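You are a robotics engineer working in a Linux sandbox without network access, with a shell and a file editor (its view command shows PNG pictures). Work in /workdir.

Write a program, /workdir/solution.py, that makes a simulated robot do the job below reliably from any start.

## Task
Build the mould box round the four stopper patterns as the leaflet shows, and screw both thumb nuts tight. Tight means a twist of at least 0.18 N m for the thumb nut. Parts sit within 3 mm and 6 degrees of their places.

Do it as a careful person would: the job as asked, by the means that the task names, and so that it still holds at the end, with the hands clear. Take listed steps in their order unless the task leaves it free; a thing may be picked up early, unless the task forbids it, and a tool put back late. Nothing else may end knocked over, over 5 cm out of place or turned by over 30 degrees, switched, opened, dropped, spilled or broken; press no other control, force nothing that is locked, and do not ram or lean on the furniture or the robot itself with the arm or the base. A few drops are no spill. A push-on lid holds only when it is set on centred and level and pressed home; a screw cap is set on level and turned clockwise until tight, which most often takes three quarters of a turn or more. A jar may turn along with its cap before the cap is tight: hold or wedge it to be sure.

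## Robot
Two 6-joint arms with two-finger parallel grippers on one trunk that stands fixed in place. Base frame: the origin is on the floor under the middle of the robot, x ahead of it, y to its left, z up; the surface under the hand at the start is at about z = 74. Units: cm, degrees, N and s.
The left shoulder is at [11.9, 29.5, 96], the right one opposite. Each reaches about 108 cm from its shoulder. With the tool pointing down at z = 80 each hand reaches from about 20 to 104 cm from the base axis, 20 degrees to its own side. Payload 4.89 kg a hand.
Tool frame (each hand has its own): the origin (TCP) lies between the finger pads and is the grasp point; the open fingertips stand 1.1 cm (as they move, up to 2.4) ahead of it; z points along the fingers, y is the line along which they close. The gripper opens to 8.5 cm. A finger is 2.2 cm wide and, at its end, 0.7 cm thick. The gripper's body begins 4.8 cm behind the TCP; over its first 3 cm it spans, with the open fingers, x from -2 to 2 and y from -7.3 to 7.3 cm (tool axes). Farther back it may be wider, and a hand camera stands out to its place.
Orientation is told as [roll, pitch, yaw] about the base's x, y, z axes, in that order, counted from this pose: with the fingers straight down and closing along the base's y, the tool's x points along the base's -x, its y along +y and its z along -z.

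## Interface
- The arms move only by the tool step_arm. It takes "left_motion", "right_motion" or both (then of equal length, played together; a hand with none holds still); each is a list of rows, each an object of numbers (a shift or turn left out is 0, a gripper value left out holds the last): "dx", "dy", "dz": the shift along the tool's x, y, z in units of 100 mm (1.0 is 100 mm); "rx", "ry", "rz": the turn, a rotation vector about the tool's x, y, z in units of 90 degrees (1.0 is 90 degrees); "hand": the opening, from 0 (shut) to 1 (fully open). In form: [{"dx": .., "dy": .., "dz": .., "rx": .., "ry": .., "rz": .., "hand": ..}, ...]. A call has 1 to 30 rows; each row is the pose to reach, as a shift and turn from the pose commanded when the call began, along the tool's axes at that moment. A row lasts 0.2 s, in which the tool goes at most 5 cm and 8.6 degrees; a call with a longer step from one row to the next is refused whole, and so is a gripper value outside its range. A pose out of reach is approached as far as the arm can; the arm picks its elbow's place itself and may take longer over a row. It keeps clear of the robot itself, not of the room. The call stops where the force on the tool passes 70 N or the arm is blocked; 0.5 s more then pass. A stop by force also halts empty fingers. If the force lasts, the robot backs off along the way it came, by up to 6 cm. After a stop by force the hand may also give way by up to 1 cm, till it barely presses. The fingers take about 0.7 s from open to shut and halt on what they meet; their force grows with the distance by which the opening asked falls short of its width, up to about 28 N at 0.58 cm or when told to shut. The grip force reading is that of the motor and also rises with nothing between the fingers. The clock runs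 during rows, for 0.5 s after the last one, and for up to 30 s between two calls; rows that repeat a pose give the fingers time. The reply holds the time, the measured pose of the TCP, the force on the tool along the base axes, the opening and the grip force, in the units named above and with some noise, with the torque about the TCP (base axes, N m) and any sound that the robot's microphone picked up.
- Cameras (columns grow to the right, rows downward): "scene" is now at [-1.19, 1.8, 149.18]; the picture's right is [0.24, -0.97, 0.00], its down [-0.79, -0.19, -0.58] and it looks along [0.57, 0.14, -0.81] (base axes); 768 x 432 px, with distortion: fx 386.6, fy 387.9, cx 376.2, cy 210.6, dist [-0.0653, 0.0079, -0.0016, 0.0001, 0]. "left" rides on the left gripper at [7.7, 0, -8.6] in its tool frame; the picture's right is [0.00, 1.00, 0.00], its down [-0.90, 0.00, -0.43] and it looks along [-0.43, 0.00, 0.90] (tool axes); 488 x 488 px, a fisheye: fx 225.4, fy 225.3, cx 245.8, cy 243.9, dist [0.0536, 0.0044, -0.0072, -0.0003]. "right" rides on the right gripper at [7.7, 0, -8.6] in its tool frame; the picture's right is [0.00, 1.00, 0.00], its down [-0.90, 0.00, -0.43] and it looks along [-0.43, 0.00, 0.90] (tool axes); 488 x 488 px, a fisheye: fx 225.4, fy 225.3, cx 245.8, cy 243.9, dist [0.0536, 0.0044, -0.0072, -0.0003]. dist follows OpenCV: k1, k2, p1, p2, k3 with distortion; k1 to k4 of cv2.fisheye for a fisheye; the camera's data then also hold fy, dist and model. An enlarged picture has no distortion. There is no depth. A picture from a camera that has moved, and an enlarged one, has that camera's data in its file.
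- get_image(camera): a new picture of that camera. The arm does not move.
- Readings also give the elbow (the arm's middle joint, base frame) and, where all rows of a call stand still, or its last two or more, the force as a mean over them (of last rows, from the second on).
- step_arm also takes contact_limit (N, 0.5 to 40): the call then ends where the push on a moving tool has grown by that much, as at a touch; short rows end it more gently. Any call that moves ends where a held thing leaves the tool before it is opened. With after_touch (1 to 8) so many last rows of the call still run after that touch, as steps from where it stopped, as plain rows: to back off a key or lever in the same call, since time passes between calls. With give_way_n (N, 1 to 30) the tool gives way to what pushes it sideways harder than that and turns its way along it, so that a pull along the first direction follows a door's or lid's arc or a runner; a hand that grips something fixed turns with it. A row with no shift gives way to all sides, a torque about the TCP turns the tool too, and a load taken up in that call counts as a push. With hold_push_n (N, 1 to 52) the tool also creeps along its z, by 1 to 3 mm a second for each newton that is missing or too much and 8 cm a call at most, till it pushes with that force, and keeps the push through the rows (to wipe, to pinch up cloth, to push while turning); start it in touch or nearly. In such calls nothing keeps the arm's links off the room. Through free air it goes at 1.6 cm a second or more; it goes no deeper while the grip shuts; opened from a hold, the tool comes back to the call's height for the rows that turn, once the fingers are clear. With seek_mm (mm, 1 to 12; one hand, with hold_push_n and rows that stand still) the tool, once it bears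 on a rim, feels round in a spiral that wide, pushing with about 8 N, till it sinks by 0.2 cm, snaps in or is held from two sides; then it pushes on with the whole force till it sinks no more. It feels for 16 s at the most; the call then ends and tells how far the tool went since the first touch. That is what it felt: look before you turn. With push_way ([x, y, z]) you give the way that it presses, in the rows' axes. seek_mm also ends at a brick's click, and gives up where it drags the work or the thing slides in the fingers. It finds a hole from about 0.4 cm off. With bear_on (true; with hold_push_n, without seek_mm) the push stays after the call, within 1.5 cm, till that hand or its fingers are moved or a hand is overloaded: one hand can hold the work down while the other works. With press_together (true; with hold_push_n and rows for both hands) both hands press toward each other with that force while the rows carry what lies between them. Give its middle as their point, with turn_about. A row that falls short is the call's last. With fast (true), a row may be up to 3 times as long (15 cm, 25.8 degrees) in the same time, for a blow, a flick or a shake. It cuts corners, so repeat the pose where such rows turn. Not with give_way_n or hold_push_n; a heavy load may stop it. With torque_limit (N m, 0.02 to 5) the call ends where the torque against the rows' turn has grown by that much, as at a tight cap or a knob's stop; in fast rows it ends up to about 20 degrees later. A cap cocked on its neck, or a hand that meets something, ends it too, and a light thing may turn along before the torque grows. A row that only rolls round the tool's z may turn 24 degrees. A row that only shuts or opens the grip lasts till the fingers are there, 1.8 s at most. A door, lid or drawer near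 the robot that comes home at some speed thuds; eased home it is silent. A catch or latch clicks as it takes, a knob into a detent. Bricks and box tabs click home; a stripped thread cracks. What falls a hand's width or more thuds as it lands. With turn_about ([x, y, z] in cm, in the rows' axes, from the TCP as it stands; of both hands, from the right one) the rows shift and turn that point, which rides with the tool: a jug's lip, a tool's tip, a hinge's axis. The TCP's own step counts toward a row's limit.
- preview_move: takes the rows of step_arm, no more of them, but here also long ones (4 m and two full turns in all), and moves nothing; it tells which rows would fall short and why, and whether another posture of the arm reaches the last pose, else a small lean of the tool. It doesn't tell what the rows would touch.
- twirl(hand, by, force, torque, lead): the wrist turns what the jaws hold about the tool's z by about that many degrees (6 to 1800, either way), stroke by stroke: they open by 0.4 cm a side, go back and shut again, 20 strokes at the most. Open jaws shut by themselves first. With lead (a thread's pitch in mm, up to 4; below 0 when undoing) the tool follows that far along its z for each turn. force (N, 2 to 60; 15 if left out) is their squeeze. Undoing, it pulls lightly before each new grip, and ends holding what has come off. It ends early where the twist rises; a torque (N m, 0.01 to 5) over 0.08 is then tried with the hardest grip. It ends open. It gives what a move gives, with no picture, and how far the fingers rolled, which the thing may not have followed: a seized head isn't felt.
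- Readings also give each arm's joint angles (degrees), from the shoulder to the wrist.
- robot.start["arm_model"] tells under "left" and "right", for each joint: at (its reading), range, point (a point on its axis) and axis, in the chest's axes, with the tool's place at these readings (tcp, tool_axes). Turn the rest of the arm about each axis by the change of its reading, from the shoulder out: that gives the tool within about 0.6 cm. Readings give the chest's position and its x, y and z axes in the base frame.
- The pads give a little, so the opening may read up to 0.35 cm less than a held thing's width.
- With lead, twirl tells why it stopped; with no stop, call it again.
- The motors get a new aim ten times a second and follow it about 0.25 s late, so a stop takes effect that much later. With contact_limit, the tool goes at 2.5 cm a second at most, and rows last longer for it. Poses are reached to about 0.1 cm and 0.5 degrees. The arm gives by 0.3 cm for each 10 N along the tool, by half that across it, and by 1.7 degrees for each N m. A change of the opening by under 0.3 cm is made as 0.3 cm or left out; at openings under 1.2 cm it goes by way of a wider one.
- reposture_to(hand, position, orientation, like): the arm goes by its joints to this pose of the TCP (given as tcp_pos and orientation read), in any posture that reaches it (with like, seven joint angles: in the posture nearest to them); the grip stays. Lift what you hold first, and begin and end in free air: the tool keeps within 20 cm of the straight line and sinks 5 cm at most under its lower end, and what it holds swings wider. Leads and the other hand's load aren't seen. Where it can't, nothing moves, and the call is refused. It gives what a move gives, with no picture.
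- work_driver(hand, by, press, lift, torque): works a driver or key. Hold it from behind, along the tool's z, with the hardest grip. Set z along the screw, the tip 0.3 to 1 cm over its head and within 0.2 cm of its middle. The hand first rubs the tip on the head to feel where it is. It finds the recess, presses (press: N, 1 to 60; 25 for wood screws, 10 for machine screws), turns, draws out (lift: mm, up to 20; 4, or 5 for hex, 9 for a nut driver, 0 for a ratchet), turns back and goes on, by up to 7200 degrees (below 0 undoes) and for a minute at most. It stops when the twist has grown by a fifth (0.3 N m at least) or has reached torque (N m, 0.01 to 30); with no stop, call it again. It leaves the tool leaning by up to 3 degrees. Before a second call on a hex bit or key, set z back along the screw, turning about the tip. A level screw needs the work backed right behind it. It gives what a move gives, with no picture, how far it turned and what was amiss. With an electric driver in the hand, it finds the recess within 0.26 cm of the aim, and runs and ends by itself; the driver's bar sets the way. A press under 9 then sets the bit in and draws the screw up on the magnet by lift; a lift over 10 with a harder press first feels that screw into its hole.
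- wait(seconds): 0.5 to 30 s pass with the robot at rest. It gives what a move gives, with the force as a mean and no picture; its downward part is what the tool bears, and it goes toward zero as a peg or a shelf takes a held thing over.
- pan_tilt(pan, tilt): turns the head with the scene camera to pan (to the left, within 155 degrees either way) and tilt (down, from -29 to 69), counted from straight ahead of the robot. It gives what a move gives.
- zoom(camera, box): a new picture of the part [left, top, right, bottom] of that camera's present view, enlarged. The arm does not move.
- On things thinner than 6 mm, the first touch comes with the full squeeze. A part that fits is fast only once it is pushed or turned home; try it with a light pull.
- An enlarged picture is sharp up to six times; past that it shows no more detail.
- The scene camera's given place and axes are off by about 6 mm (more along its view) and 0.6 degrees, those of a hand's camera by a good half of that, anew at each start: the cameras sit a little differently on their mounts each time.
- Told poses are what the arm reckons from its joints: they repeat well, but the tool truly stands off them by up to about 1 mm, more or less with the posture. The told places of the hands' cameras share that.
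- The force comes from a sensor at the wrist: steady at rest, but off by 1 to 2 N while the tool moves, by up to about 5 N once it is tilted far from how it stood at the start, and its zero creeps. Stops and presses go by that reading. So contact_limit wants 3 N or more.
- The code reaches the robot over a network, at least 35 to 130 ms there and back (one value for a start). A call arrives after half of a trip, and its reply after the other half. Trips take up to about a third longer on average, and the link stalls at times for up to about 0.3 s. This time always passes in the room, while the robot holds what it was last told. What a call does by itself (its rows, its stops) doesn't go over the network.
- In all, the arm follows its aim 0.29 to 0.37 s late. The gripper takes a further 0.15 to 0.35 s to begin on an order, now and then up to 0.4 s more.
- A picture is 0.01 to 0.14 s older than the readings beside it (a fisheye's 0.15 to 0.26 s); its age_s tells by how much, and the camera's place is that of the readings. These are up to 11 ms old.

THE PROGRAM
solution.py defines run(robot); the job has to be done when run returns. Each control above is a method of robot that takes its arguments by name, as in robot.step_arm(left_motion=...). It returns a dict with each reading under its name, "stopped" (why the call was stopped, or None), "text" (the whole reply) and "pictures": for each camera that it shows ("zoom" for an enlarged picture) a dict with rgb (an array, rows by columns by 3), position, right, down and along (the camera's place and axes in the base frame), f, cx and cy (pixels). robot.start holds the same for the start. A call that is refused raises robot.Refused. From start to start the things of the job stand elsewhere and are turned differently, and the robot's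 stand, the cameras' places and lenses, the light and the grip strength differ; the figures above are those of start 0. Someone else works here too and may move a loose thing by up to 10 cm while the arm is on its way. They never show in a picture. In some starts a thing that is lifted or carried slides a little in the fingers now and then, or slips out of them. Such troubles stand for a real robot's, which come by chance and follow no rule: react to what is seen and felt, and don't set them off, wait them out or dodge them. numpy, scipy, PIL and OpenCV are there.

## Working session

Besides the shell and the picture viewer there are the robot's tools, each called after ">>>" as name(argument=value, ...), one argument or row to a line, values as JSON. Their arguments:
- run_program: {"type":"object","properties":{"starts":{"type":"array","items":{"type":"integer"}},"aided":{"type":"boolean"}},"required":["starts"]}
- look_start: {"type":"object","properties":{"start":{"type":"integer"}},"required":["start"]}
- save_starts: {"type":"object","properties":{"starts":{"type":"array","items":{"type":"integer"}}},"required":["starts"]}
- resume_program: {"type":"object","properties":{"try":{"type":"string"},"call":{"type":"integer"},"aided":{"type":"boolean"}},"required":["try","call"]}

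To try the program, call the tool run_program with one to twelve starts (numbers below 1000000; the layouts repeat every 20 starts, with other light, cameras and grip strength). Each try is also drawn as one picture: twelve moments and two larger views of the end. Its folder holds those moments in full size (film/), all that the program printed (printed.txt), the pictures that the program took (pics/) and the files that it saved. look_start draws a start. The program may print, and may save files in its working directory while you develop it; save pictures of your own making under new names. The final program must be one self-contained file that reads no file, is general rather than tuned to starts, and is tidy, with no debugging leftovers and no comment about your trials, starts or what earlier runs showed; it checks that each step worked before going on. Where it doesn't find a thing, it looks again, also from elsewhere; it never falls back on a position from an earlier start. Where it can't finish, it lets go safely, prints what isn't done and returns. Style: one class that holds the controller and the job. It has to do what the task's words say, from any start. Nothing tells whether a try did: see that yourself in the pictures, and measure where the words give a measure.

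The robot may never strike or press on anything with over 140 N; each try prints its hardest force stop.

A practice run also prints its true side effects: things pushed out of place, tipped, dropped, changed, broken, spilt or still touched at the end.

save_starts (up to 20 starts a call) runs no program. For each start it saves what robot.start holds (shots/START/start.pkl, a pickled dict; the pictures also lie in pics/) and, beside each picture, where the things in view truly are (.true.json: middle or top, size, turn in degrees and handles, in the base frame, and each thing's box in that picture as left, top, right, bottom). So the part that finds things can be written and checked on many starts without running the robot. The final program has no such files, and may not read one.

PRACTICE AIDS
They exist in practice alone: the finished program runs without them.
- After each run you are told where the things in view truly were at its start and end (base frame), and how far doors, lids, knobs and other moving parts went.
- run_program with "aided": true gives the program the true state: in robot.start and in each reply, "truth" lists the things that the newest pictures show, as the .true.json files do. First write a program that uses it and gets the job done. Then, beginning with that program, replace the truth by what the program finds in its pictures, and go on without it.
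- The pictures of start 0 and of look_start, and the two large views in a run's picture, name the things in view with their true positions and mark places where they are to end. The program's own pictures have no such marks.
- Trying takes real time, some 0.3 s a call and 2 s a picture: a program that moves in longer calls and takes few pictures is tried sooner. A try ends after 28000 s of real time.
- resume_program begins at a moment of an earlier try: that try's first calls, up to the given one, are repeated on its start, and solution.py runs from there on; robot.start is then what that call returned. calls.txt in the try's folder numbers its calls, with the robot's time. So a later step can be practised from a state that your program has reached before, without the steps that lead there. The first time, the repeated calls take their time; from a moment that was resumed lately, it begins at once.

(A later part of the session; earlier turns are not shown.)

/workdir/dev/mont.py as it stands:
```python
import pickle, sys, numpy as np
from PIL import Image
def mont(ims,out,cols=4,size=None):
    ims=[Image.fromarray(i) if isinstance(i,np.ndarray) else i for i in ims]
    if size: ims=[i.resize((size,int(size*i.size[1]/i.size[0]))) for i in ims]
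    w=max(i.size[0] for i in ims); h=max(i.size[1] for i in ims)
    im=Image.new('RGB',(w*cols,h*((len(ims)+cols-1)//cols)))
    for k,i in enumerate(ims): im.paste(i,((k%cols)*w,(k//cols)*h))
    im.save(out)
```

```bash
cd /workdir; cat src/b_job.py
```

```text
# ---------------------------------------------------------------------- the job

SURVEY_LANES = {"left": (54, 34, 14), "right": (-42, -23, -4)}
SURVEY_STOPS = ((44, 0), (61, 0), (77, 0), (80, 20))    # x and lean
SURVEY_Z = 108.0
CLEAR_Z = TABLE + 11.5      # over every loose thing
ROW_UNITS = np.array([10, 10, 10, 90, 90, 90])
PLAY = np.array([0.1, 0.1, 0.1, 0.35, 0.35, 0.35])
IN_HAND = (0.3, 0.2, 0.3, 5, 5, 0.5)
TIGHT = 0.26                # N m
PITCH = 1.0                 # mm


class MouldBuilder:
    """The controller of the two arms, and the job that it does with them.

    One arm works at a time while the other is parked. A step that goes wrong raises
    RuntimeError, or LookupError where a thing is not where it was seen last."""

    def __init__(self, robot):
        self.robot, self.now = robot, robot.start
        self.side = None
        self.aim = {side: self.tool(side) for side in SIDES}
        self.lens = {side: robot.start["pictures"][side] for side in SIDES}
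        self.mount = {side: inverse(self.tool(side)) @ camera_pose(self.lens[side]) for side in SIDES}
        self.correction = {side: np.zeros(6) for side in SIDES}
        self.tone = {side: np.array([0.19, -0.18, 4.5]) for side in SIDES}
        self.plate = self.rack = self.height = self.held = None
        self.seats, self.parts = [], []

    # ------------------------------------------------------------------ moving

    def tool(self, side=None):
        side = side or self.side
        axes = Rotation.from_euler("xyz", self.now[f"{side}_orientation"], degrees=True).as_matrix()
        return pose(self.now[f"{side}_tcp_pos"], axes @ TOOL_DOWN)

    def opening(self):
        return self.now[f"{self.side}_gripper_width"]

    def take(self, reply, aim=None):
        """Takes in a reply. Rows count from the commanded pose, which the arm is within its play of."""
        self.now = reply
        if aim is None or reply["stopped"]:
            self.aim[self.side] = self.tool()
        else:
            miss = step_of(inverse(aim) @ self.tool())
            self.aim[self.side] = aim @ nudge(miss - 0.7 * np.clip(miss, -PLAY, PLAY))
        if self.held and abs(self.opening() - self.held.kind.width) > 0.3:
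            kind, self.held = self.held.kind, None
            raise LookupError(f"the {kind.name} slipped out of the fingers")
        return reply["stopped"]

    def step(self, shifts, opening=None, **options):
        """One call of step_arm, with a row for each shift of the commanded pose."""
        rows = [dict(zip(("dx", "dy", "dz", "rx", "ry", "rz"), (step_of(shift) / ROW_UNITS).tolist()))
                for shift in shifts]
        if opening is not None:
            rows[0]["hand"] = float(np.clip(opening / WIDE_OPEN, 0, 1))
        reply = self.robot.step_arm(**{f"{self.side}_motion": rows}, **options)
        dev.step(self, reply, len(rows), opening, options, self.aim[self.side] @ shifts[-1])  # DEV
        return self.take(reply, None if "hold_push_n" in options else self.aim[self.side] @ shifts[-1])

    def follow(self, path, opening=None, rest=0, **options):
        """Takes the tool through the poses and rests at the last. Tells why it stopped short, if so."""
        path = list(path) + [path[-1]] * rest
        while path:
            aim = self.aim[self.side]
            path[:1] = between(self.side, aim, path[0], stride=4.9)
            shifts = list(takewhile(lambda shift: np.linalg.norm(turn_vector(shift)) < 165,
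                                    (inverse(aim) @ tool for tool in path[:30])))
            stopped = self.step(shifts, opening, **options)
            if stopped:
                return stopped
            if np.linalg.norm((self.tool() - path[len(shifts) - 1])[:3, 3]) > 1.5:
                return "it fell short"
            del path[:len(shifts)]
        return None

    def move(self, goal, stride=4.0, **options):
        path = between(self.side, self.aim[self.side], goal, stride)
        return self.follow([pulled_in(self.side, tool) for tool in path], **options)

    def lift(self, height, stride=0.6, **options):
        return self.move(raised(self.aim[self.side], height), stride, **options)

    def set_opening(self, opening):
        self.step([pose()], opening)

    def known_solids(self, but=None):
        things = [(part.kind, part.pose) for part in self.parts if part is not but]
        if self.rack is not None:
            things.append((RACK, self.rack))
        return [solid for kind, frame in things for solid in placed(kind, frame)] + self.built_solids() + placed(
            PLATE, self.plate)

    def built_solids(self):
        return placed(STUDS, self.plate) + [solid for seat in self.seats if seat.filled
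                                            for solid in placed(seat.kind, self.plate @ seat.pose)]

    def travel(self, goal, opening=None):
        """Goes up, across and down to a pose by the lowest way that keeps off everything."""
        points = hand_points(round(max(self.opening(), opening or 0) + 0.3))
        if self.held:
            points = np.vstack([points] + [edge_points(solid) for solid in placed(self.held.kind, self.held.grip)])
        if self.height is None:
            path = route(self.side, self.aim[self.side], goal, SURVEY_Z, 0)
        else:
            path = best_route(relief(self.height, self.known_solids()), self.side, self.aim[self.side], goal, points)
        stopped = self.follow(path, opening, rest=3)
        if stopped:
            raise RuntimeError(f"the {self.side} arm was stopped on its way: {stopped}")

    def park(self):
        self.travel(hand_pose((42, 62 * SIDES[self.side], SURVEY_Z), 0))

    def take_turn(self, side):
        if self.side not in (None, side):
            self.park()
        self.side = side

    # ------------------------------------------------------------------ looking

    def look(self, point, radius):
        """An enlarged view from the working hand of what lies within radius of a point."""
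        lens = self.lens[self.side]
        x, y, z = carry(inverse(self.tool() @ self.mount[self.side]), point)
        angle = np.arctan2(np.hypot(x, y), z)
        middle = (lens["cx"], lens["cy"]) + lens["f"] * angle * np.array([x, y]) / max(np.hypot(x, y), 1e-6)
        half = int(np.clip(lens["f"] * np.arctan2(radius, np.linalg.norm([x, y, z])), 41, 125))
        left, top = (int(np.clip(place, half + 40, len(lens["rgb"]) - half - 40)) - half for place in middle)
        box = [left, top, left + 2 * half, top + 2 * half]
        picture = self.robot.zoom(camera=self.side, box=box)["pictures"]["zoom"]
        tone = table_tone(picture["rgb"])
        if tone is not None:
            self.tone[self.side] = tone
        view = make_view(picture, self.tone[self.side], self.opening(), self.mount[self.side],
                         self.correction[self.side])
        dev.picture(self, view, picture)  # DEV
        return view

    def scan(self, side):
        """Views of the arm's half of the table."""
        self.take_turn(side)
        views = []
        for lane, y in enumerate(SURVEY_LANES[side]):
            for x, lean in SURVEY_STOPS[::-1] if lane % 2 else SURVEY_STOPS:
                if self.move(hand_pose((x, y, SURVEY_Z), 0, lean), opening=WIDE_OPEN, rest=1) is None:
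                    views.append(self.look((x + 3 + 0.8 * lean, y, TABLE), 30))
        return views

    def survey(self):
        """Finds the plate, the loose parts and all else that stands on the table."""
        views = {}
        for side in SIDES:
            self.take_turn(side)
            self.travel(hand_pose((SURVEY_STOPS[0][0], SURVEY_LANES[side][0], SURVEY_Z), 0))
            views[side] = self.scan(side)
        everything = views["left"] + views["right"]
        self.find_plate(everything)
        if not self.seats:
            for side in reversed(SIDES):
                self.calibrate(side)
                for view in views[side]:
                    view.sight = inverse(view.told @ nudge(self.correction[side]))
            self.seats = make_seats(read_rings(everything, self.plate))
        wanted = Counter(seat.kind.name for seat in self.seats if not seat.filled)
        self.parts = find_parts(everything, wanted, placed(PLATE, self.plate))
        self.rack = find_rack(self.parts, self.rack)
        self.height = carve(everything, self.known_solids())
        dev.survey(self)  # DEV

    def find_plate(self, views):
        found = candidates(views, PLATE, 4)
        if not self.seats:
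            scores = [ring_colours(views, frame).max(0).min() for frame in found]
        else:
            found = [frame @ upright(0, 0, 0, 180 * (abs(wrap(yaw_of(frame) - yaw_of(self.plate))) > 90))
                     for frame in found]
            fits = [fit(views, PLATE, frame, (1, 1, 0, 0, 0, 3), search=0.8) for frame in found]
            found, scores = [frame for frame, _ in fits], [support for _, support in fits]
        if max(scores, default=0) < 0.2:
            raise LookupError("the base plate was not found")
        self.plate = found[int(np.argmax(scores))]

    def calibrate(self, side):
        """Finds how the hand's camera sits, from views of the plate at several turns and places."""
        self.take_turn(side)
        middle, groups = carry(self.plate, (0, 0, DECK)), []
        heading = np.degrees(np.arctan2(middle[1] - 42 * SIDES[side], middle[0] - 6)) + 12 * SIDES[side]
        for shift, turns in (((0, 11, 31), [0]), ((0, 0, 31), (-120, 0, 120)), ((0, 0, 14), (120, 0, -120)),
                             ((0, -11, 31), [0])):
            groups.append([])
            for angle in turns:
                if self.move(hand_pose(middle + turn((0, 0, heading)) @ shift, heading + angle), rest=3) is None:
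                    groups[-1].append(hide(self.look(middle, 15), placed(STUDS, self.plate)))
        correction, plate, support = calibrate(groups, self.plate)
        dev.log("calibrated", side, correction, plate[:2, 3], yaw_of(plate), support)  # DEV
        if support < 0.6:
            raise LookupError("the base plate could not be measured")
        self.correction[side], self.plate = correction, plate

    def measure(self, part):
        """Measures a loose part from where the hand is, and gives the view."""
        kind = part.kind
        view = self.look(carry(part.pose, (0, 0, kind.height / 2)), max(6.5, kind.half[0] + 2))
        quality, frame = confirm([view], kind, part.pose, slack=1.0)
        loose = 0.6 * (kind is FUNNEL)
        lean = 3 * (kind in (LONG_WALL, SHORT_WALL))
        frame, support = fit([view], kind, frame, (0.5, 0.5, loose, lean, 0, 8 * bool(kind.fold)), search=0.35)
        dev.fit(self, "part", view, kind, part.pose, frame, quality, support)  # DEV
        if quality < 0.35 or support < 0.4:
            raise LookupError(f"the {kind.name} is not where it was")
        part.pose = frame
        return view

    def measure_plate(self, seat):
        """Measures the plate from over a seat."""
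        solids = self.built_solids() + (placed(self.held.kind, self.tool() @ self.held.grip) if self.held else [])
        middle = carry(self.plate, (0.6 * seat.pose[0, 3], 0.6 * seat.pose[1, 3], DECK))
        view = hide(self.look(middle, 14), solids)
        level = upright(*self.plate[:2, 3], TABLE, yaw_of(self.plate))
        frame, support = fit([view], PLATE, level, (0.5, 0.5, 0.1, 0, 0, 2), search=0.5)
        dev.fit(self, "plate", view, PLATE, self.plate, frame, 0, support)  # DEV
        if support < 0.5:
            raise LookupError("the base plate is not where it was")
        self.plate = frame

    def look_at_held(self):
        kind = self.held.kind
        if kind.fold == 180:
            return self.look(carry(self.tool(), (0.55 * kind.half[0], 0, 2)), 0.7 * kind.half[0] + 2)
        return self.look(carry(self.tool() @ self.held.grip, (0, 0, kind.height / 2)), 4.0)

    def fit_held(self, view, guess, spread):
        """How the held part sits in the tool's frame, and the share of its edges that agree."""
        frame, support = fit([view], self.held.kind, view.tool @ guess, spread, search=0.35)
        dev.fit(self, "held", view, self.held.kind, view.tool @ guess, frame, 0, support)  # DEV
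        return inverse(view.tool) @ frame, support

    def note_grip(self):
        """Measures the part that the fingers have just shut on."""
        view = self.look_at_held()
        grip, support = self.fit_held(view, self.held.grip, (0.1, 0.2, 0.003, 0.3, 0.1, 0.5))
        if support > 0.5:
            self.held.grip = grip
        self.held.seen, self.held.support = self.fit_held(view, self.held.grip, IN_HAND)

    def check_grip(self):
        """Follows up a slide of the held part in the fingers."""
        view = self.look_at_held()
        _, still = self.fit_held(view, self.held.seen, np.divide(IN_HAND, 60))
        seen, support = self.fit_held(view, self.held.seen, IN_HAND)
        if support > max(0.5, still + 0.2):
            dev.log("SLIDE", step_of(inverse(self.held.seen) @ seen))  # DEV
            self.held.grip = seen @ inverse(self.held.seen) @ self.held.grip
            self.held.seen = seen

    # ------------------------------------------------------------------ planning

    def place_options(self, seat, side, lean):
        """The poses on the plate, each with its grip, in which the arm can seat the part."""
        options = []
        for angle in seat.turns if seat.roomy or not lean else ():
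            spot = seat.pose @ upright(0, 0, 0, angle)
            pinch = pinch_pose(seat.kind, lean, seat.aside * spot[1, 0])
            tool = self.plate @ spot @ pinch
            if reachable(side, tool) and reachable(side, raised(tool, seat.depth + 4)):
                options.append((strain(side, tool), spot, pinch))
        return sorted(options, key=lambda option: option[0])

    def plan(self, seat, parts):
        """The part, the arm and the grip that have the most room. Without a spot, that arm
        cannot seat the part so and has to set it down nearer first."""
        kind, plans = seat.kind, []
        points = hand_points(round(kind.width + 1.4, 1))
        for part in parts:
            ranges = relief(self.height, self.known_solids(but=part))
            for lean, side in product((0, 15, -15, 30, -30, 45, -45), SIDES):
                if lean and plans and min(plan.cost for plan in plans) < abs(lean) / 10:
                    break
                cost, spot, pinch = (self.place_options(seat, side, lean) or [(6, None, pinch_pose(kind, lean))])[0]
                if spot is None and kind.fold == 180:
                    continue
                for angle in np.arange(0, 360, kind.fold or 15):
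                    frame = upright(*part.pose[:3, 3], yaw_of(part.pose) + angle)
                    tool = frame @ pinch
                    if reachable(side, tool) and reachable(side, raised(tool, 4)):
                        room = arm_clearance(ranges, side, tool, points)
                        plans.append(SimpleNamespace(
                            part=part, side=side, angle=angle, pinch=pinch, spot=spot, room=room, lean=lean,
                            cost=cost + strain(side, tool) + abs(lean) / 10 + 0.3 * (side != self.side)
                            + crowding(room) + 3 * part.misses))
        if not plans:
            raise LookupError(f"no {kind.name} is within reach")
        return min(plans, key=lambda plan: plan.cost)

    def free_spot(self):
        """A pose on the bare table, within easy reach of both arms, to set the held part down at."""
        ranges, spots = relief(self.height, self.known_solids()), []
        points = hand_points(round(self.held.kind.width + 1.4, 1))
        for x, y in product(range(38, 76, 3), range(-27, 28, 3)):
            room = clearance(ranges, np.array([[x, y, TABLE]]))[0]
            far = max(np.hypot(x - 6, y - 42), np.hypot(x - 6, y + 42))
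            for yaw in range(0, 360, 45) if room > 4 and far < 86 else ():
                frame = upright(x, y, TABLE, yaw)
                tool = frame @ inverse(self.held.grip)
                if reachable(self.side, tool):
                    spots.append((crowding(arm_clearance(ranges, self.side, tool, points) - 2) - min(room, 8) / 2
                                  + strain(self.side, tool) + gap(tool, self.tool()) / 100, frame))
        if not spots:
            raise RuntimeError("there is no room on the table to set the part down")
        return min(spots, key=lambda spot: spot[0])[1]

    # ------------------------------------------------------------------ handling

    def fetch(self, seat):
        """Picks up a part for the seat, and gives the plan that it went by."""
        kind = seat.kind
        parts = [part for part in self.parts if part.kind is kind]
        for _ in range(4):
            plan = self.plan(seat, parts)
            dev.log("plan", kind.name, plan.side, plan.part.pose[:3, 3], "angle", plan.angle, "lean", plan.lean, "room", plan.room, "cost", plan.cost, "direct", plan.spot is not None)  # DEV
            part, parts, before = plan.part, [plan.part], plan.part.pose
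            tool = upright(*before[:3, 3], yaw_of(before) + plan.angle) @ plan.pinch
            self.take_turn(plan.side)
            self.travel(raised(tool, CLEAR_Z + 2.4 - tool[2, 3]), opening=kind.width + 1.4)
            self.measure(part)
            change = inverse(before) @ part.pose
            if gap(before, part.pose) < 0.7 and abs(yaw_of(change)) < 8:
                break
        else:
            raise LookupError(f"the {kind.name} did not stay in its place")
        waist = carry(part.pose, (0, 0, kind.waist))
        frame = upright(*waist[:2], part.pose[2, 3], yaw_of(part.pose) + plan.angle)
        tool = frame @ plan.pinch
        if self.move(raised(tool, 1.0), stride=1.0, contact_limit=6) or self.move(
                tool, stride=0.25, rest=1, contact_limit=6):
            part.misses += 1
            raise LookupError(f"the fingers met something on their way to the {kind.name}")
        self.set_opening(0)
        if abs(self.opening() - kind.width) > 0.25:
            part.misses += 1
            raise LookupError(f"the fingers missed the {kind.name}")
        grip = inverse(plan.pinch)
        grip[[0, 2], 3] = (inverse(self.tool()) @ frame)[[0, 2], 3]
        self.parts = [other for other in self.parts if other is not part]
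        self.held = SimpleNamespace(kind=kind, grip=grip)
        self.note_grip()
        if self.lift(3, contact_limit=20):
            raise RuntimeError(f"the {kind.name} is stuck")
        return plan

    def release(self):
        """Opens the fingers a little and draws them straight up."""
        self.held = None
        self.set_opening(self.opening() + 0.8)
        self.lift(3)

    def set_down(self):
        """Stands the held part on a free spot of the table."""
        kind, frame = self.held.kind, self.free_spot()
        self.travel(raised(frame, CLEAR_Z - TABLE) @ inverse(self.held.grip))
        self.check_grip()
        tool = frame @ inverse(self.held.grip)
        if not self.move(raised(tool, 0.7), stride=1.0, contact_limit=6):
            self.move(raised(tool, -0.6), stride=0.08, contact_limit=4)
        self.parts.append(SimpleNamespace(kind=kind, pose=frame, quality=1.0, misses=0))
        self.release()

    def deliver(self, seat, spot):
        """Takes the held part to its seat and lowers it in."""
        def goal():
            return self.plate @ spot @ inverse(self.held.grip)

        self.travel(raised(goal(), CLEAR_Z + 0.5 - TABLE - spot[2, 3]))
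        self.measure_plate(seat)
        self.check_grip()
        self.move(raised(goal(), self.tool()[2, 3] - goal()[2, 3]))
        if self.move(raised(goal(), seat.depth + 0.8), stride=1.0, rest=3, contact_limit=6):
            raise RuntimeError(f"the {seat.kind.name} met something over its seat")
        self.measure_plate(seat)
        self.check_grip()
        self.move(raised(goal(), seat.depth + 0.5), stride=0.15, rest=1, contact_limit=6)
        if seat.kind is NUT:
            self.screw_on(seat, goal())
        else:
            self.insert(seat, goal())

    def insert(self, seat, goal):
        def left():
            return self.tool()[2, 3] - goal[2, 3]

        stopped = self.move(raised(goal, max(seat.depth - 0.6, 0.3)), stride=0.1, contact_limit=5)
        if not stopped and left() > 0.8:
            stopped = self.move(raised(goal, 0.5), stride=0.3, contact_limit=10)
        if not stopped:
            self.move(raised(goal, -0.9), stride=0.1, contact_limit=8)
        dev.log("touch: left", left(), "of", seat.depth)  # DEV
        if left() > seat.depth - 0.3:
            self.step([pose()] * 5, hold_push_n=10, seek_mm=3)
            dev.log("sought: left", left())  # DEV
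        self.step([pose()] * 6, hold_push_n=15)
        dev.log("pressed: left", left(), "off", (inverse(goal) @ self.tool())[:3, 3])  # DEV
        if left() > 0.5:
            raise RuntimeError(f"the {seat.kind.name} did not go home")
        self.release()

    def screw_on(self, seat, goal):
        def left():
            return self.tool()[2, 3] - goal[2, 3]

        self.move(raised(goal, seat.depth - 1.0), stride=0.08, contact_limit=4)
        dev.log("touch: left", left(), "of", seat.depth)  # DEV
        self.step([nudge((0, 0, 0, 0, 0, angle)) for angle in range(10, 121, 10)], hold_push_n=4)
        dev.log("turned: left", left())  # DEV
        self.held = None
        for _ in range(5):
            self.take(self.robot.twirl(hand=self.side, by=1080, force=15, torque=TIGHT, lead=PITCH))
            dev.step(self, self.now, 0, None, "twirl", self.tool())  # DEV
            dev.log("twirled: left", left())  # DEV
            if self.now["stopped"]:
                break
        self.lift(3)

    def inspect(self, seat):
        """Tells whether the part sits in its seat."""
        self.lift(6, stride=2, rest=3)
        frame = self.plate @ seat.pose
        view = self.look(carry(frame, (0, 0, seat.kind.height / 2)), max(5.0, seat.kind.half[0] + 2))
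        seen, support = fit([view], seat.kind, frame, (0.3, 0.3, 0.3, 2, 2, 2 * bool(seat.kind.fold)))
        dev.fit(self, "seated", view, seat.kind, frame, seen, 0, support)  # DEV
        return True

    def install(self, seat):
        """Fills a seat, starting over where something goes wrong."""
        for attempt in range(4):
            try:
                plan = self.fetch(seat)
                if plan.spot is None:
                    self.set_down()
                    continue
                self.deliver(seat, plan.spot)
                seat.filled = self.inspect(seat)
                if seat.filled:
                    return
            except (RuntimeError, LookupError) as trouble:
                dev.log("TROUBLE", repr(trouble))  # DEV
                print("T", seat.kind.name[:9], str(trouble)[-28:])  # DEV
                if self.held:
                    self.look_at_held()
                    self.lift(seat.depth + 2)
                    self.set_down()
                    return
                if "slipped" in str(trouble):
                    where = self.tool()
                    for dx, dy in ((0, 0), (0, 8), (0, -8)):
                        self.move(pose((dx, dy, 100 - where[2, 3])) @ where, rest=2, opening=8.5)
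                        self.look((*where[:2, 3], TABLE), 14)
                    return
                if attempt > 1 or "reach" in str(trouble):
                    return
                self.set_opening(self.opening() + 0.8)
                self.lift(4)
                self.survey()

    def run(self):
        for side in SIDES:
            self.take_turn(side)
        self.park()
        self.survey()
        for seat in self.seats:
            dev.log("=====", seat.kind.name, seat.pose[:2, 3])  # DEV
            self.install(seat)
        self.park()


def run(robot):
    dev.run(MouldBuilder, robot)  # DEV
    return  # DEV
    MouldBuilder(robot).run()
```

```bash
cd /workdir; cat src/dev.py; cat dev/ov.py; cat dev/rv.py; nproc; free -g
```

```text
import os, pickle, time, traceback
class Dev:
    def __init__(s):
        s.f=None; s.n=0; s.calls=0; s.t0=time.time(); s.pics=[]
    def fmt(s,a):
        if isinstance(a,np.ndarray): return np.array2string(a,precision=2,suppress_small=True,separator=',',max_line_width=200).replace(' ','')
        if isinstance(a,(float,np.floating)): return '%.2f'%a
        return str(a)
    def log(s,*a):
        if s.f is None: s.f=open('log.txt','w'); os.makedirs('ov',exist_ok=True); os.makedirs('raw',exist_ok=True)
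        print(*[s.fmt(x) for x in a],file=s.f,flush=True)
    def step(s,b,r,n,opening,options,aim):
        s.calls+=1; h=b.side; s.truth=r.get('truth',getattr(s,'truth',None))
        head=r['text'].split('time:')[0].strip().replace('\n',' ')
        s.log('   .',s.calls,h[0],'t%.0f'%r['time'],'n%d'%n,options or '',np.array(r[h+'_tcp_pos']),np.array(r[h+'_orientation']),'e',np.array(r[h+'_tcp_pos'])-aim[:3,3],'F',np.array(r[h+'_ft_force']),'M',np.array(r[h+'_moment']),'w',r[h+'_gripper_width'],r[h+'_gripper_force'],'STOP '+str(r['stopped']).replace('the commanded pose is now the measured one','').replace('the force on the tool changed by as much as was asked','touch') if r['stopped'] else '',r['text'].replace('\n',' | ') if (options=='twirl' or 'seek_mm' in options) else '', *[f'{k}={v}' for k,v in r.items() if 'sound' in k or 'heard' in k])
    def picture(s,b,view,picture):
        s.calls+=1; s.n+=1; view.n=s.n
        if s.f is None: s.log('start')
        cv2.imwrite('raw/%03d.jpg'%s.n,picture['rgb'][...,::-1],[cv2.IMWRITE_JPEG_QUALITY,96])
        s.pics.append(dict(n=s.n,call=s.calls,side=b.side,pic={k:v for k,v in picture.items() if k!='rgb'},tone=b.tone[b.side],opening=b.opening(),mount=b.mount[b.side],correction=b.correction[b.side]))
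    def fit(s,b,tag,view,kind,before,after,quality,support):
        d=inverse(before)@after
        s.log('  fit',tag,'#%d'%view.n,kind.name,after[:3,3],'yaw',yaw_of(after),'d',d[:3,3],turn_vector(d),'q',float(quality),'sup',float(support))
        s.pics[-1].setdefault('fits',[]).append(dict(tag=tag,kind=kind.name,before=before,after=after,free=np.packbits(view.free>0)))
        im=(255*(view.rgb/255.)**.75*(.6+.4*view.free[...,None])).astype(np.uint8)
        for u in project(view,carry(after,trace(view,kind,after)[0])):
            if 0<=u[0]<487 and 0<=u[1]<487: im[int(round(u[1])),int(round(u[0]))]=(0,255,255)
        cv2.putText(im,'%d %s %s q%.2f s%.2f'%(view.n,tag,kind.name,quality,support),(4,16),0,.5,(255,255,0))
        cv2.imwrite('ov/%03d_%s.jpg'%(view.n,tag),im[...,::-1],[cv2.IMWRITE_JPEG_QUALITY,93])
    def survey(s,b):
        s.log('survey plate',b.plate[:2,3],yaw_of(b.plate),' '.join('%s%.2f(%.0f,%.0f)'%(p.kind.name[:3],p.quality,*p.pose[:2,3]) for p in b.parts))
        im=cv2.applyColorMap(np.clip(b.height*8+(b.height>0)*30,0,255).astype(np.uint8),cv2.COLORMAP_TURBO); im[footprint(b.known_solids())]=255
        cv2.imwrite('ov/%03d_map.png'%s.n,im[::-1,::-1])
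    def run(s,cls,robot):
        b=cls(robot)
        try: b.run()
        except Exception as e:
            s.log(traceback.format_exc()); print('EXC',repr(e))
        s.log('END filled',sum(x.filled for x in b.seats),'calls',s.calls,'real',time.time()-s.t0,'sim',b.now['time'])
        print('filled',sum(x.filled for x in b.seats))
        pickle.dump(s.pics,open('views.pkl','wb'))
dev=Dev()
import sys,glob; sys.path.insert(0,'dev')
from mont import mont
from PIL import Image
run=sys.argv[1]; fs=[]
for a in sys.argv[2:]:
    r=run
    if ':' in a: r,a=a.split(':')
    d=glob.glob(f'runs/{r}*')[0]
    if '-' in a and a[0].isdigit(): ns=range(int(a.split('-')[0]),int(a.split('-')[1])+1)
    elif a.isdigit(): ns=[int(a)]
    else: fs+=sorted(glob.glob(f'{d}/{a}')); continue
    for n in ns: fs+=sorted(glob.glob(f'{d}/ov/{n:03d}_*')) or glob.glob(f'{d}/raw/{n:03d}.jpg')
import os
size=int(os.environ.get('S',400)); cols=int(os.environ.get('C',4))
mont([Image.open(f).convert('RGB') for f in fs],'view/a.png',cols=min(cols,len(fs)),size=size)
import sys,pickle,time,glob,json; sys.path[:0]=['src','dev']
from a_core import *
import a_core
from mont import mont
np.set_printoptions(precision=2,suppress=True,linewidth=200)
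KINDS={k.name:k for k in LOOSE_KINDS+[PLATE]}
import os
RECAL=pickle.load(open('dev/recal.pkl','rb')) if os.path.exists('dev/recal.pkl') else {}
def records(run):
    d=glob.glob(f'runs/{run}*')[0]; R={r['n']:r for r in pickle.load(open(d+'/views.pkl','rb'))}
    for r in R.values(): r['dir']=d
    return R
def view(R,n,last=True):
    r=R[n]; rgb=cv2.imread(r['dir']+'/raw/%03d.jpg'%n)[...,::-1].copy()
    corr=[q for q in R.values() if q['side']==r['side']][-1]['correction'] if last else r['correction']
    corr=RECAL.get((r['dir'],r['side']),corr)
    v=make_view({**r['pic'],'rgb':rgb},r['tone'],r['opening'],corr); v.n=n; v.side=r['side']; v.fits=r.get('fits',[]); return v
def draw(v,kind,T,im=None,col=(0,255,255)):
    im=(255*(v.rgb/255.)**.75).astype(np.uint8) if im is None else im
    p,n,o=trace(v,kind,T)
    for u in project(v,carry(T,p)):
        if 0<=u[0]<im.shape[1]-1 and 0<=u[1]<im.shape[0]-1: im[int(round(u[1])),int(round(u[0]))]=col
    return im
def classes(v):
    out=np.zeros(v.rgb.shape,np.float32)
    for c,col in dict(table=(90,60,40),white=(255,255,255),black=(255,0,255),red=(255,0,0),green=(0,255,0),blue=(0,0,255),yellow=(255,255,0),orange=(255,128,0)).items():
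        s=colour_score(v,c)[...,None]; out=out*(1-s)+s*np.array(col)
    return (out*(0.3+0.7*v.free[...,None])).astype(np.uint8)
2
               total        used        free      shared  buff/cache   available
Mem:               3           0           3           0           0           3
Swap:              0           0           0
```

View /workdir/start0/pics/000_scene.png

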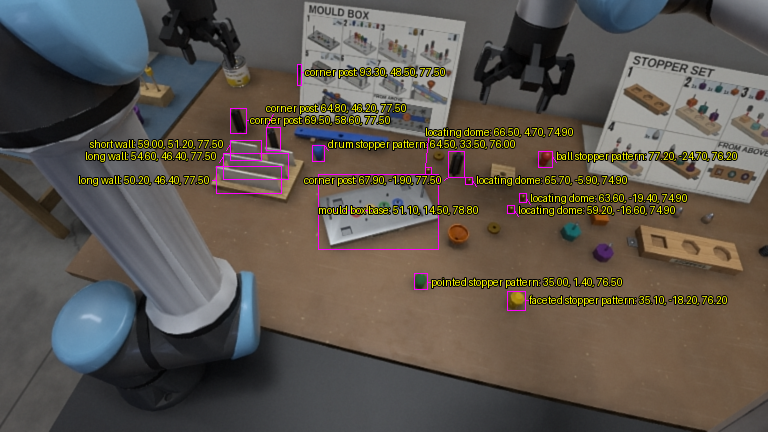

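```bash
cd /workdir; ls runs/011_start8 runs/011_start8/film; sed -n '/===== long wall/,/===== short wall/p' runs/011_start8/log.txt | cut -c1-220 | head -70
```

```text
runs/011_start8:
calls.txt
film
film.png
log.txt
ov
pics
printed.txt
raw
solution.py
views.pkl

runs/011_start8/film:
00_0s.png
01_37s.png
02_74s.png
03_149s.png
04_207s.png
05_292s.png
06_405s.png
07_567s.png
08_744s.png
09_967s.png
10_1169s.png
11_1352s.png
===== long wall [0.,-4.2]
plan long wall left [50.17,23.95,74.5] angle 180 lean 0 room 1.11 cost 2.17 direct True
   . 345 l t592 n13  [50.16,23.93,87.88] [-0.2,0.1,-67.4] e [-0.01,-0.02,-0.02] F [0.1,-0.1,0.2] M [0.02,0.01,0.02] w 1.81 0.10  
  fit part #123 long wall [49.97,23.88,74.5] yaw 112.20 d [0.01,0.21,0.] [0.07,-0.,-0.3] q 0.92 sup 0.99
   . 347 l t595 n7 {'contact_limit': 6} [50.,23.9,81.78] [0.1,0.,-67.8] e [0.03,0.01,0.04] F [0.2,-0.2,0.2] M [0.03,0.02,0.02] w 1.81 0.10  
   . 348 l t597 n6 {'contact_limit': 6} [49.91,23.91,80.77] [0.1,0.,-67.8] e [-0.06,0.02,0.03] F [0.,-0.5,0.8] M [0.07,0.01,0.02] w 1.81 0.30  
   . 349 l t599 n1  [49.91,23.91,80.77] [0.1,0.,-67.8] e [-0.04,0.02,0.02] F [0.3,-0.9,0.3] M [0.11,0.04,0.03] w 0.41 36.60  
  fit held #124 long wall [49.87,23.84,74.47] yaw -67.99 d [-0.06,-0.22,0.] [-0.52,0.,-0.11] q 0.00 sup 0.94
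  fit held #124 long wall [49.83,23.92,74.48] yaw -67.95 d [-0.09,-0.01,0.01] [-0.13,0.91,0.05] q 0.00 sup 0.95
   . 351 l t601 n6 {'contact_limit': 20} [49.96,23.92,83.74] [0.,0.,-67.8] e [0.02,0.02,-0.02] F [0.,-0.6,-0.7] M [0.08,0.,0.] w 0.41 36.70  
   . 352 l t605 n18  [55.79,-9.13,92.21] [0.8,0.2,22.8] e [0.04,0.04,-0.03] F [0.3,-0.2,0.] M [0.02,0.05,0.01] w 0.41 36.40  
  fit plate #125 base plate [54.19,-5.48,74.03] yaw 22.92 d [0.01,-0.03,0.06] [-0.,0.,0.02] q 0.00 sup 0.96
  fit held #126 long wall [55.67,-9.36,85.93] yaw 22.76 d [-0.,0.,0.] [-0.,0.,-0.] q 0.00 sup 0.94
  fit held #126 long wall [55.62,-9.35,85.94] yaw 22.71 d [-0.04,0.03,0.01] [0.22,0.41,-0.05] q 0.00 sup 0.97
   . 355 l t606 n1  [55.78,-9.25,92.19] [0.8,0.2,22.8] e [0.01,-0.05,-0.02] F [0.3,-0.3,0.] M [0.04,0.05,0.01] w 0.41 36.40  
   . 356 l t608 n7 {'contact_limit': 6} [55.8,-9.21,88.79] [0.6,-0.3,23.3] e [0.03,-0.01,-0.01] F [0.,-0.5,-0.2] M [0.06,0.,0.01] w 0.41 37.10  
  fit plate #127 base plate [54.17,-5.47,74.03] yaw 22.93 d [-0.01,0.01,0.] [-0.,0.,0.01] q 0.00 sup 0.93
  fit held #128 long wall [55.72,-9.44,82.54] yaw 23.25 d [-0.,0.,0.] [0.01,0.,-0.] q 0.00 sup 0.96
  fit held #128 long wall [55.69,-9.42,82.54] yaw 23.24 d [-0.02,0.03,0.] [0.21,0.18,-0.02] q 0.00 sup 0.97
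   . 359 l t610 n3 {'contact_limit': 6} [55.81,-9.22,88.49] [0.6,-0.3,23.3] e [0.05,-0.03,-0.01] F [0.1,-0.3,0.] M [0.05,0.02,0.02] w 0.41 36.50  
   . 360 l t613 n11 {'contact_limit': 5} [55.74,-9.24,87.48] [0.3,-0.1,22.9] e [-0.02,-0.05,0.08] F [0.4,-0.4,-0.3] M [0.04,0.05,0.03] w 0.41 36.80  
   . 361 l t617 n17 {'contact_limit': 10} [55.76,-9.25,82.56] [0.3,-0.1,22.9] e [0.,-0.06,0.01] F [0.3,-0.6,0.2] M [0.09,0.04,0.02] w 0.41 36.90  
   . 362 l t620 n15 {'contact_limit': 8} [55.78,-9.26,82.07] [0.3,0.,22.9] e [0.02,-0.07,0.92] F [0.2,-0.6,1.5] M [0.07,0.07,0.02] w 0.41 37.20 STOP stopped in row 11 (left hand): touch; the commanded pose now lies on th
touch: left 0.02 of 5.95
   . 363 l t622 n6 {'hold_push_n': 15} [55.79,-9.26,82.07] [0.1,-0.1,22.9] e [0.01,0.,0.] F [-2.5,-0.4,14.9] M [0.11,0.12,0.03] w 0.41 36.60  
pressed: left 0.02 off [-0.,-0.08,-0.02]
   . 364 l t623 n1  [55.79,-9.26,82.07] [0.3,-0.1,22.9] e [0.,0.,0.] F [0.6,-0.8,0.4] M [0.1,0.09,0.02] w 1.20 0.00  
   . 365 l t625 n6  [55.77,-9.2,84.44] [0.2,-0.1,22.9] e [-0.02,0.06,-0.63] F [0.3,-0.4,0.2] M [0.05,0.03,0.] w 1.20 0.00  
   . 366 l t627 n7  [55.77,-9.22,90.4] [0.3,0.,22.9] e [-0.01,0.02,-0.11] F [0.2,-0.4,0.] M [0.05,0.03,0.] w 1.20 0.10  
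  fit seated #129 long wall [55.76,-9.37,75.8] yaw 22.83 d [-0.06,-0.01,0.02] [0.04,0.02,-0.1] q 0.00 sup 0.88
===== long wall [0.,4.2]
plan long wall left [54.24,25.55,74.5] angle 180 lean 0 room 1.13 cost 1.61 direct True
   . 368 l t631 n16  [54.1,25.57,87.94] [0.,0.1,-67.3] e [-0.14,0.02,0.04] F [0.4,-0.8,0.4] M [0.1,0.05,0.] w 1.81 0.10  
  fit part #130 long wall [54.04,25.58,74.5] yaw 112.21 d [0.1,0.18,0.] [-0.04,-0.,-0.29] q 0.91 sup 1.00
   . 370 l t634 n7 {'contact_limit': 6} [53.94,25.61,81.74] [-0.1,0.2,-67.8] e [-0.1,0.03,-0.] F [0.8,-0.8,0.6] M [0.1,0.11,0.02] w 1.81 0.00  
   . 371 l t636 n6 {'contact_limit': 6} [54.02,25.6,80.73] [-0.1,0.2,-67.8] e [-0.02,0.02,-0.01] F [0.6,-0.5,0.1] M [0.06,0.1,0.03] w 1.81 0.00  
   . 372 l t638 n1  [54.03,25.6,80.73] [-0.1,0.2,-67.8] e [-0.,0.01,-0.01] F [0.5,-0.5,0.3] M [0.07,0.09,0.03] w 0.41 37.40  
  fit held #131 long wall [53.94,25.55,74.48] yaw -67.90 d [-0.04,-0.21,0.] [-0.5,0.,-0.1] q 0.00 sup 0.91
  fit held #131 long wall [53.94,25.53,74.48] yaw -67.85 d [0.02,-0.01,0.01] [-0.18,-0.22,0.05] q 0.00 sup 0.95
   . 374 l t640 n6 {'contact_limit': 20} [53.98,25.6,83.74] [-0.1,0.2,-67.8] e [-0.05,0.01,0.01] F [0.,-0.5,-0.5] M [0.06,-0.01,0.] w 0.41 36.60  
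   . 375 l t644 n18  [52.53,-1.46,92.35] [0.8,0.2,23.] e [0.06,0.,0.09] F [0.2,0.,-0.4] M [-0.01,0.05,0.01] w 0.41 36.40  
  fit plate #132 base plate [54.19,-5.44,74.01] yaw 22.90 d [0.03,0.02,-0.02] [0.,0.,-0.03] q 0.00 sup 0.92
  fit held #133 long wall [52.54,-1.6,86.12] yaw 22.94 d [-0.,0.,0.] [0.02,-0.,-0.] q 0.00 sup 0.87
  fit held #133 long wall [52.5,-1.61,86.12] yaw 22.84 d [-0.05,0.,0.] [0.11,0.43,-0.1] q 0.00 sup 0.88
   . 378 l t645 n1  [52.53,-1.46,92.35] [0.8,0.2,23.] e [0.04,-0.03,0.] F [0.2,-0.1,0.1] M [0.01,0.05,0.01] w 0.41 36.60  
   . 379 l t648 n7 {'contact_limit': 6} [52.51,-1.45,88.76] [0.1,0.,23.] e [0.02,-0.02,0.02] F [0.2,-0.8,0.1] M [0.1,0.03,0.02] w 0.41 36.90  
  fit plate #134 base plate [54.15,-5.47,74.02] yaw 22.91 d [-0.04,-0.01,0.01] [0.,-0.,0.01] q 0.00 sup 0.95
  fit held #135 long wall [52.54,-1.67,82.52] yaw 22.93 d [-0.,0.,0.] [0.02,0.,-0.] q 0.00 sup 0.95
  fit held #135 long wall [52.5,-1.67,82.53] yaw 22.83 d [-0.04,0.02,0.01] [0.24,0.44,-0.1] q 0.00 sup 0.95
   . 382 l t649 n4 {'contact_limit': 6} [52.53,-1.44,88.44] [0.2,0.,23.] e [0.07,0.02,-0.01] F [0.5,-0.4,0.1] M [0.05,0.08,0.02] w 0.41 36.80  
   . 383 l t652 n11 {'contact_limit': 5} [52.48,-1.46,87.39] [0.6,-0.2,23.] e [0.02,-0.,0.04] F [0.1,-0.5,0.4] M [0.07,0.,0.04] w 0.41 36.90  
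   . 384 l t656 n17 {'contact_limit': 10} [52.48,-1.46,82.48] [0.6,-0.2,23.] e [0.02,-0.,-0.02] F [0.4,-0.5,0.] M [0.01,0.06,0.05] w 0.41 37.00  
   . 385 l t659 n14 {'contact_limit': 8} [52.48,-1.46,82.04] [0.5,0.1,23.] e [0.02,-0.,0.94] F [0.7,-0.9,1.] M [0.06,0.08,0.04] w 0.41 36.80 STOP stopped in row 10 (left hand): touch; the commanded pose now lies on the r
touch: left 0.04 of 5.95
   . 386 l t660 n6 {'hold_push_n': 15} [52.5,-1.49,82.03] [0.6,0.1,23.] e [0.02,-0.03,-0.01] F [-2.1,0.8,14.6] M [0.15,0.18,0.03] w 0.41 37.20  
pressed: left 0.03 off [-0.03,-0.05,-0.03]
   . 387 l t662 n1  [52.49,-1.49,82.03] [0.6,0.1,23.] e [-0.01,0.,0.] F [0.,-0.5,0.4] M [0.08,0.,0.02] w 1.20 0.00  
   . 388 l t664 n6  [52.46,-1.44,84.4] [0.5,0.1,23.] e [-0.04,0.05,-0.63] F [0.6,-0.6,0.2] M [0.07,0.08,0.01] w 1.20 0.10  
   . 389 l t666 n7  [52.41,-1.44,90.35] [0.6,0.1,23.] e [-0.07,0.03,-0.12] F [0.4,-0.1,0.2] M [0.02,0.06,-0.01] w 1.20 0.10  
  fit seated #136 long wall [52.49,-1.56,75.74] yaw 22.85 d [-0.01,0.05,-0.03] [0.04,-0.15,-0.06] q 0.00 sup 0.83
===== short wall [-8.5,0.]
```

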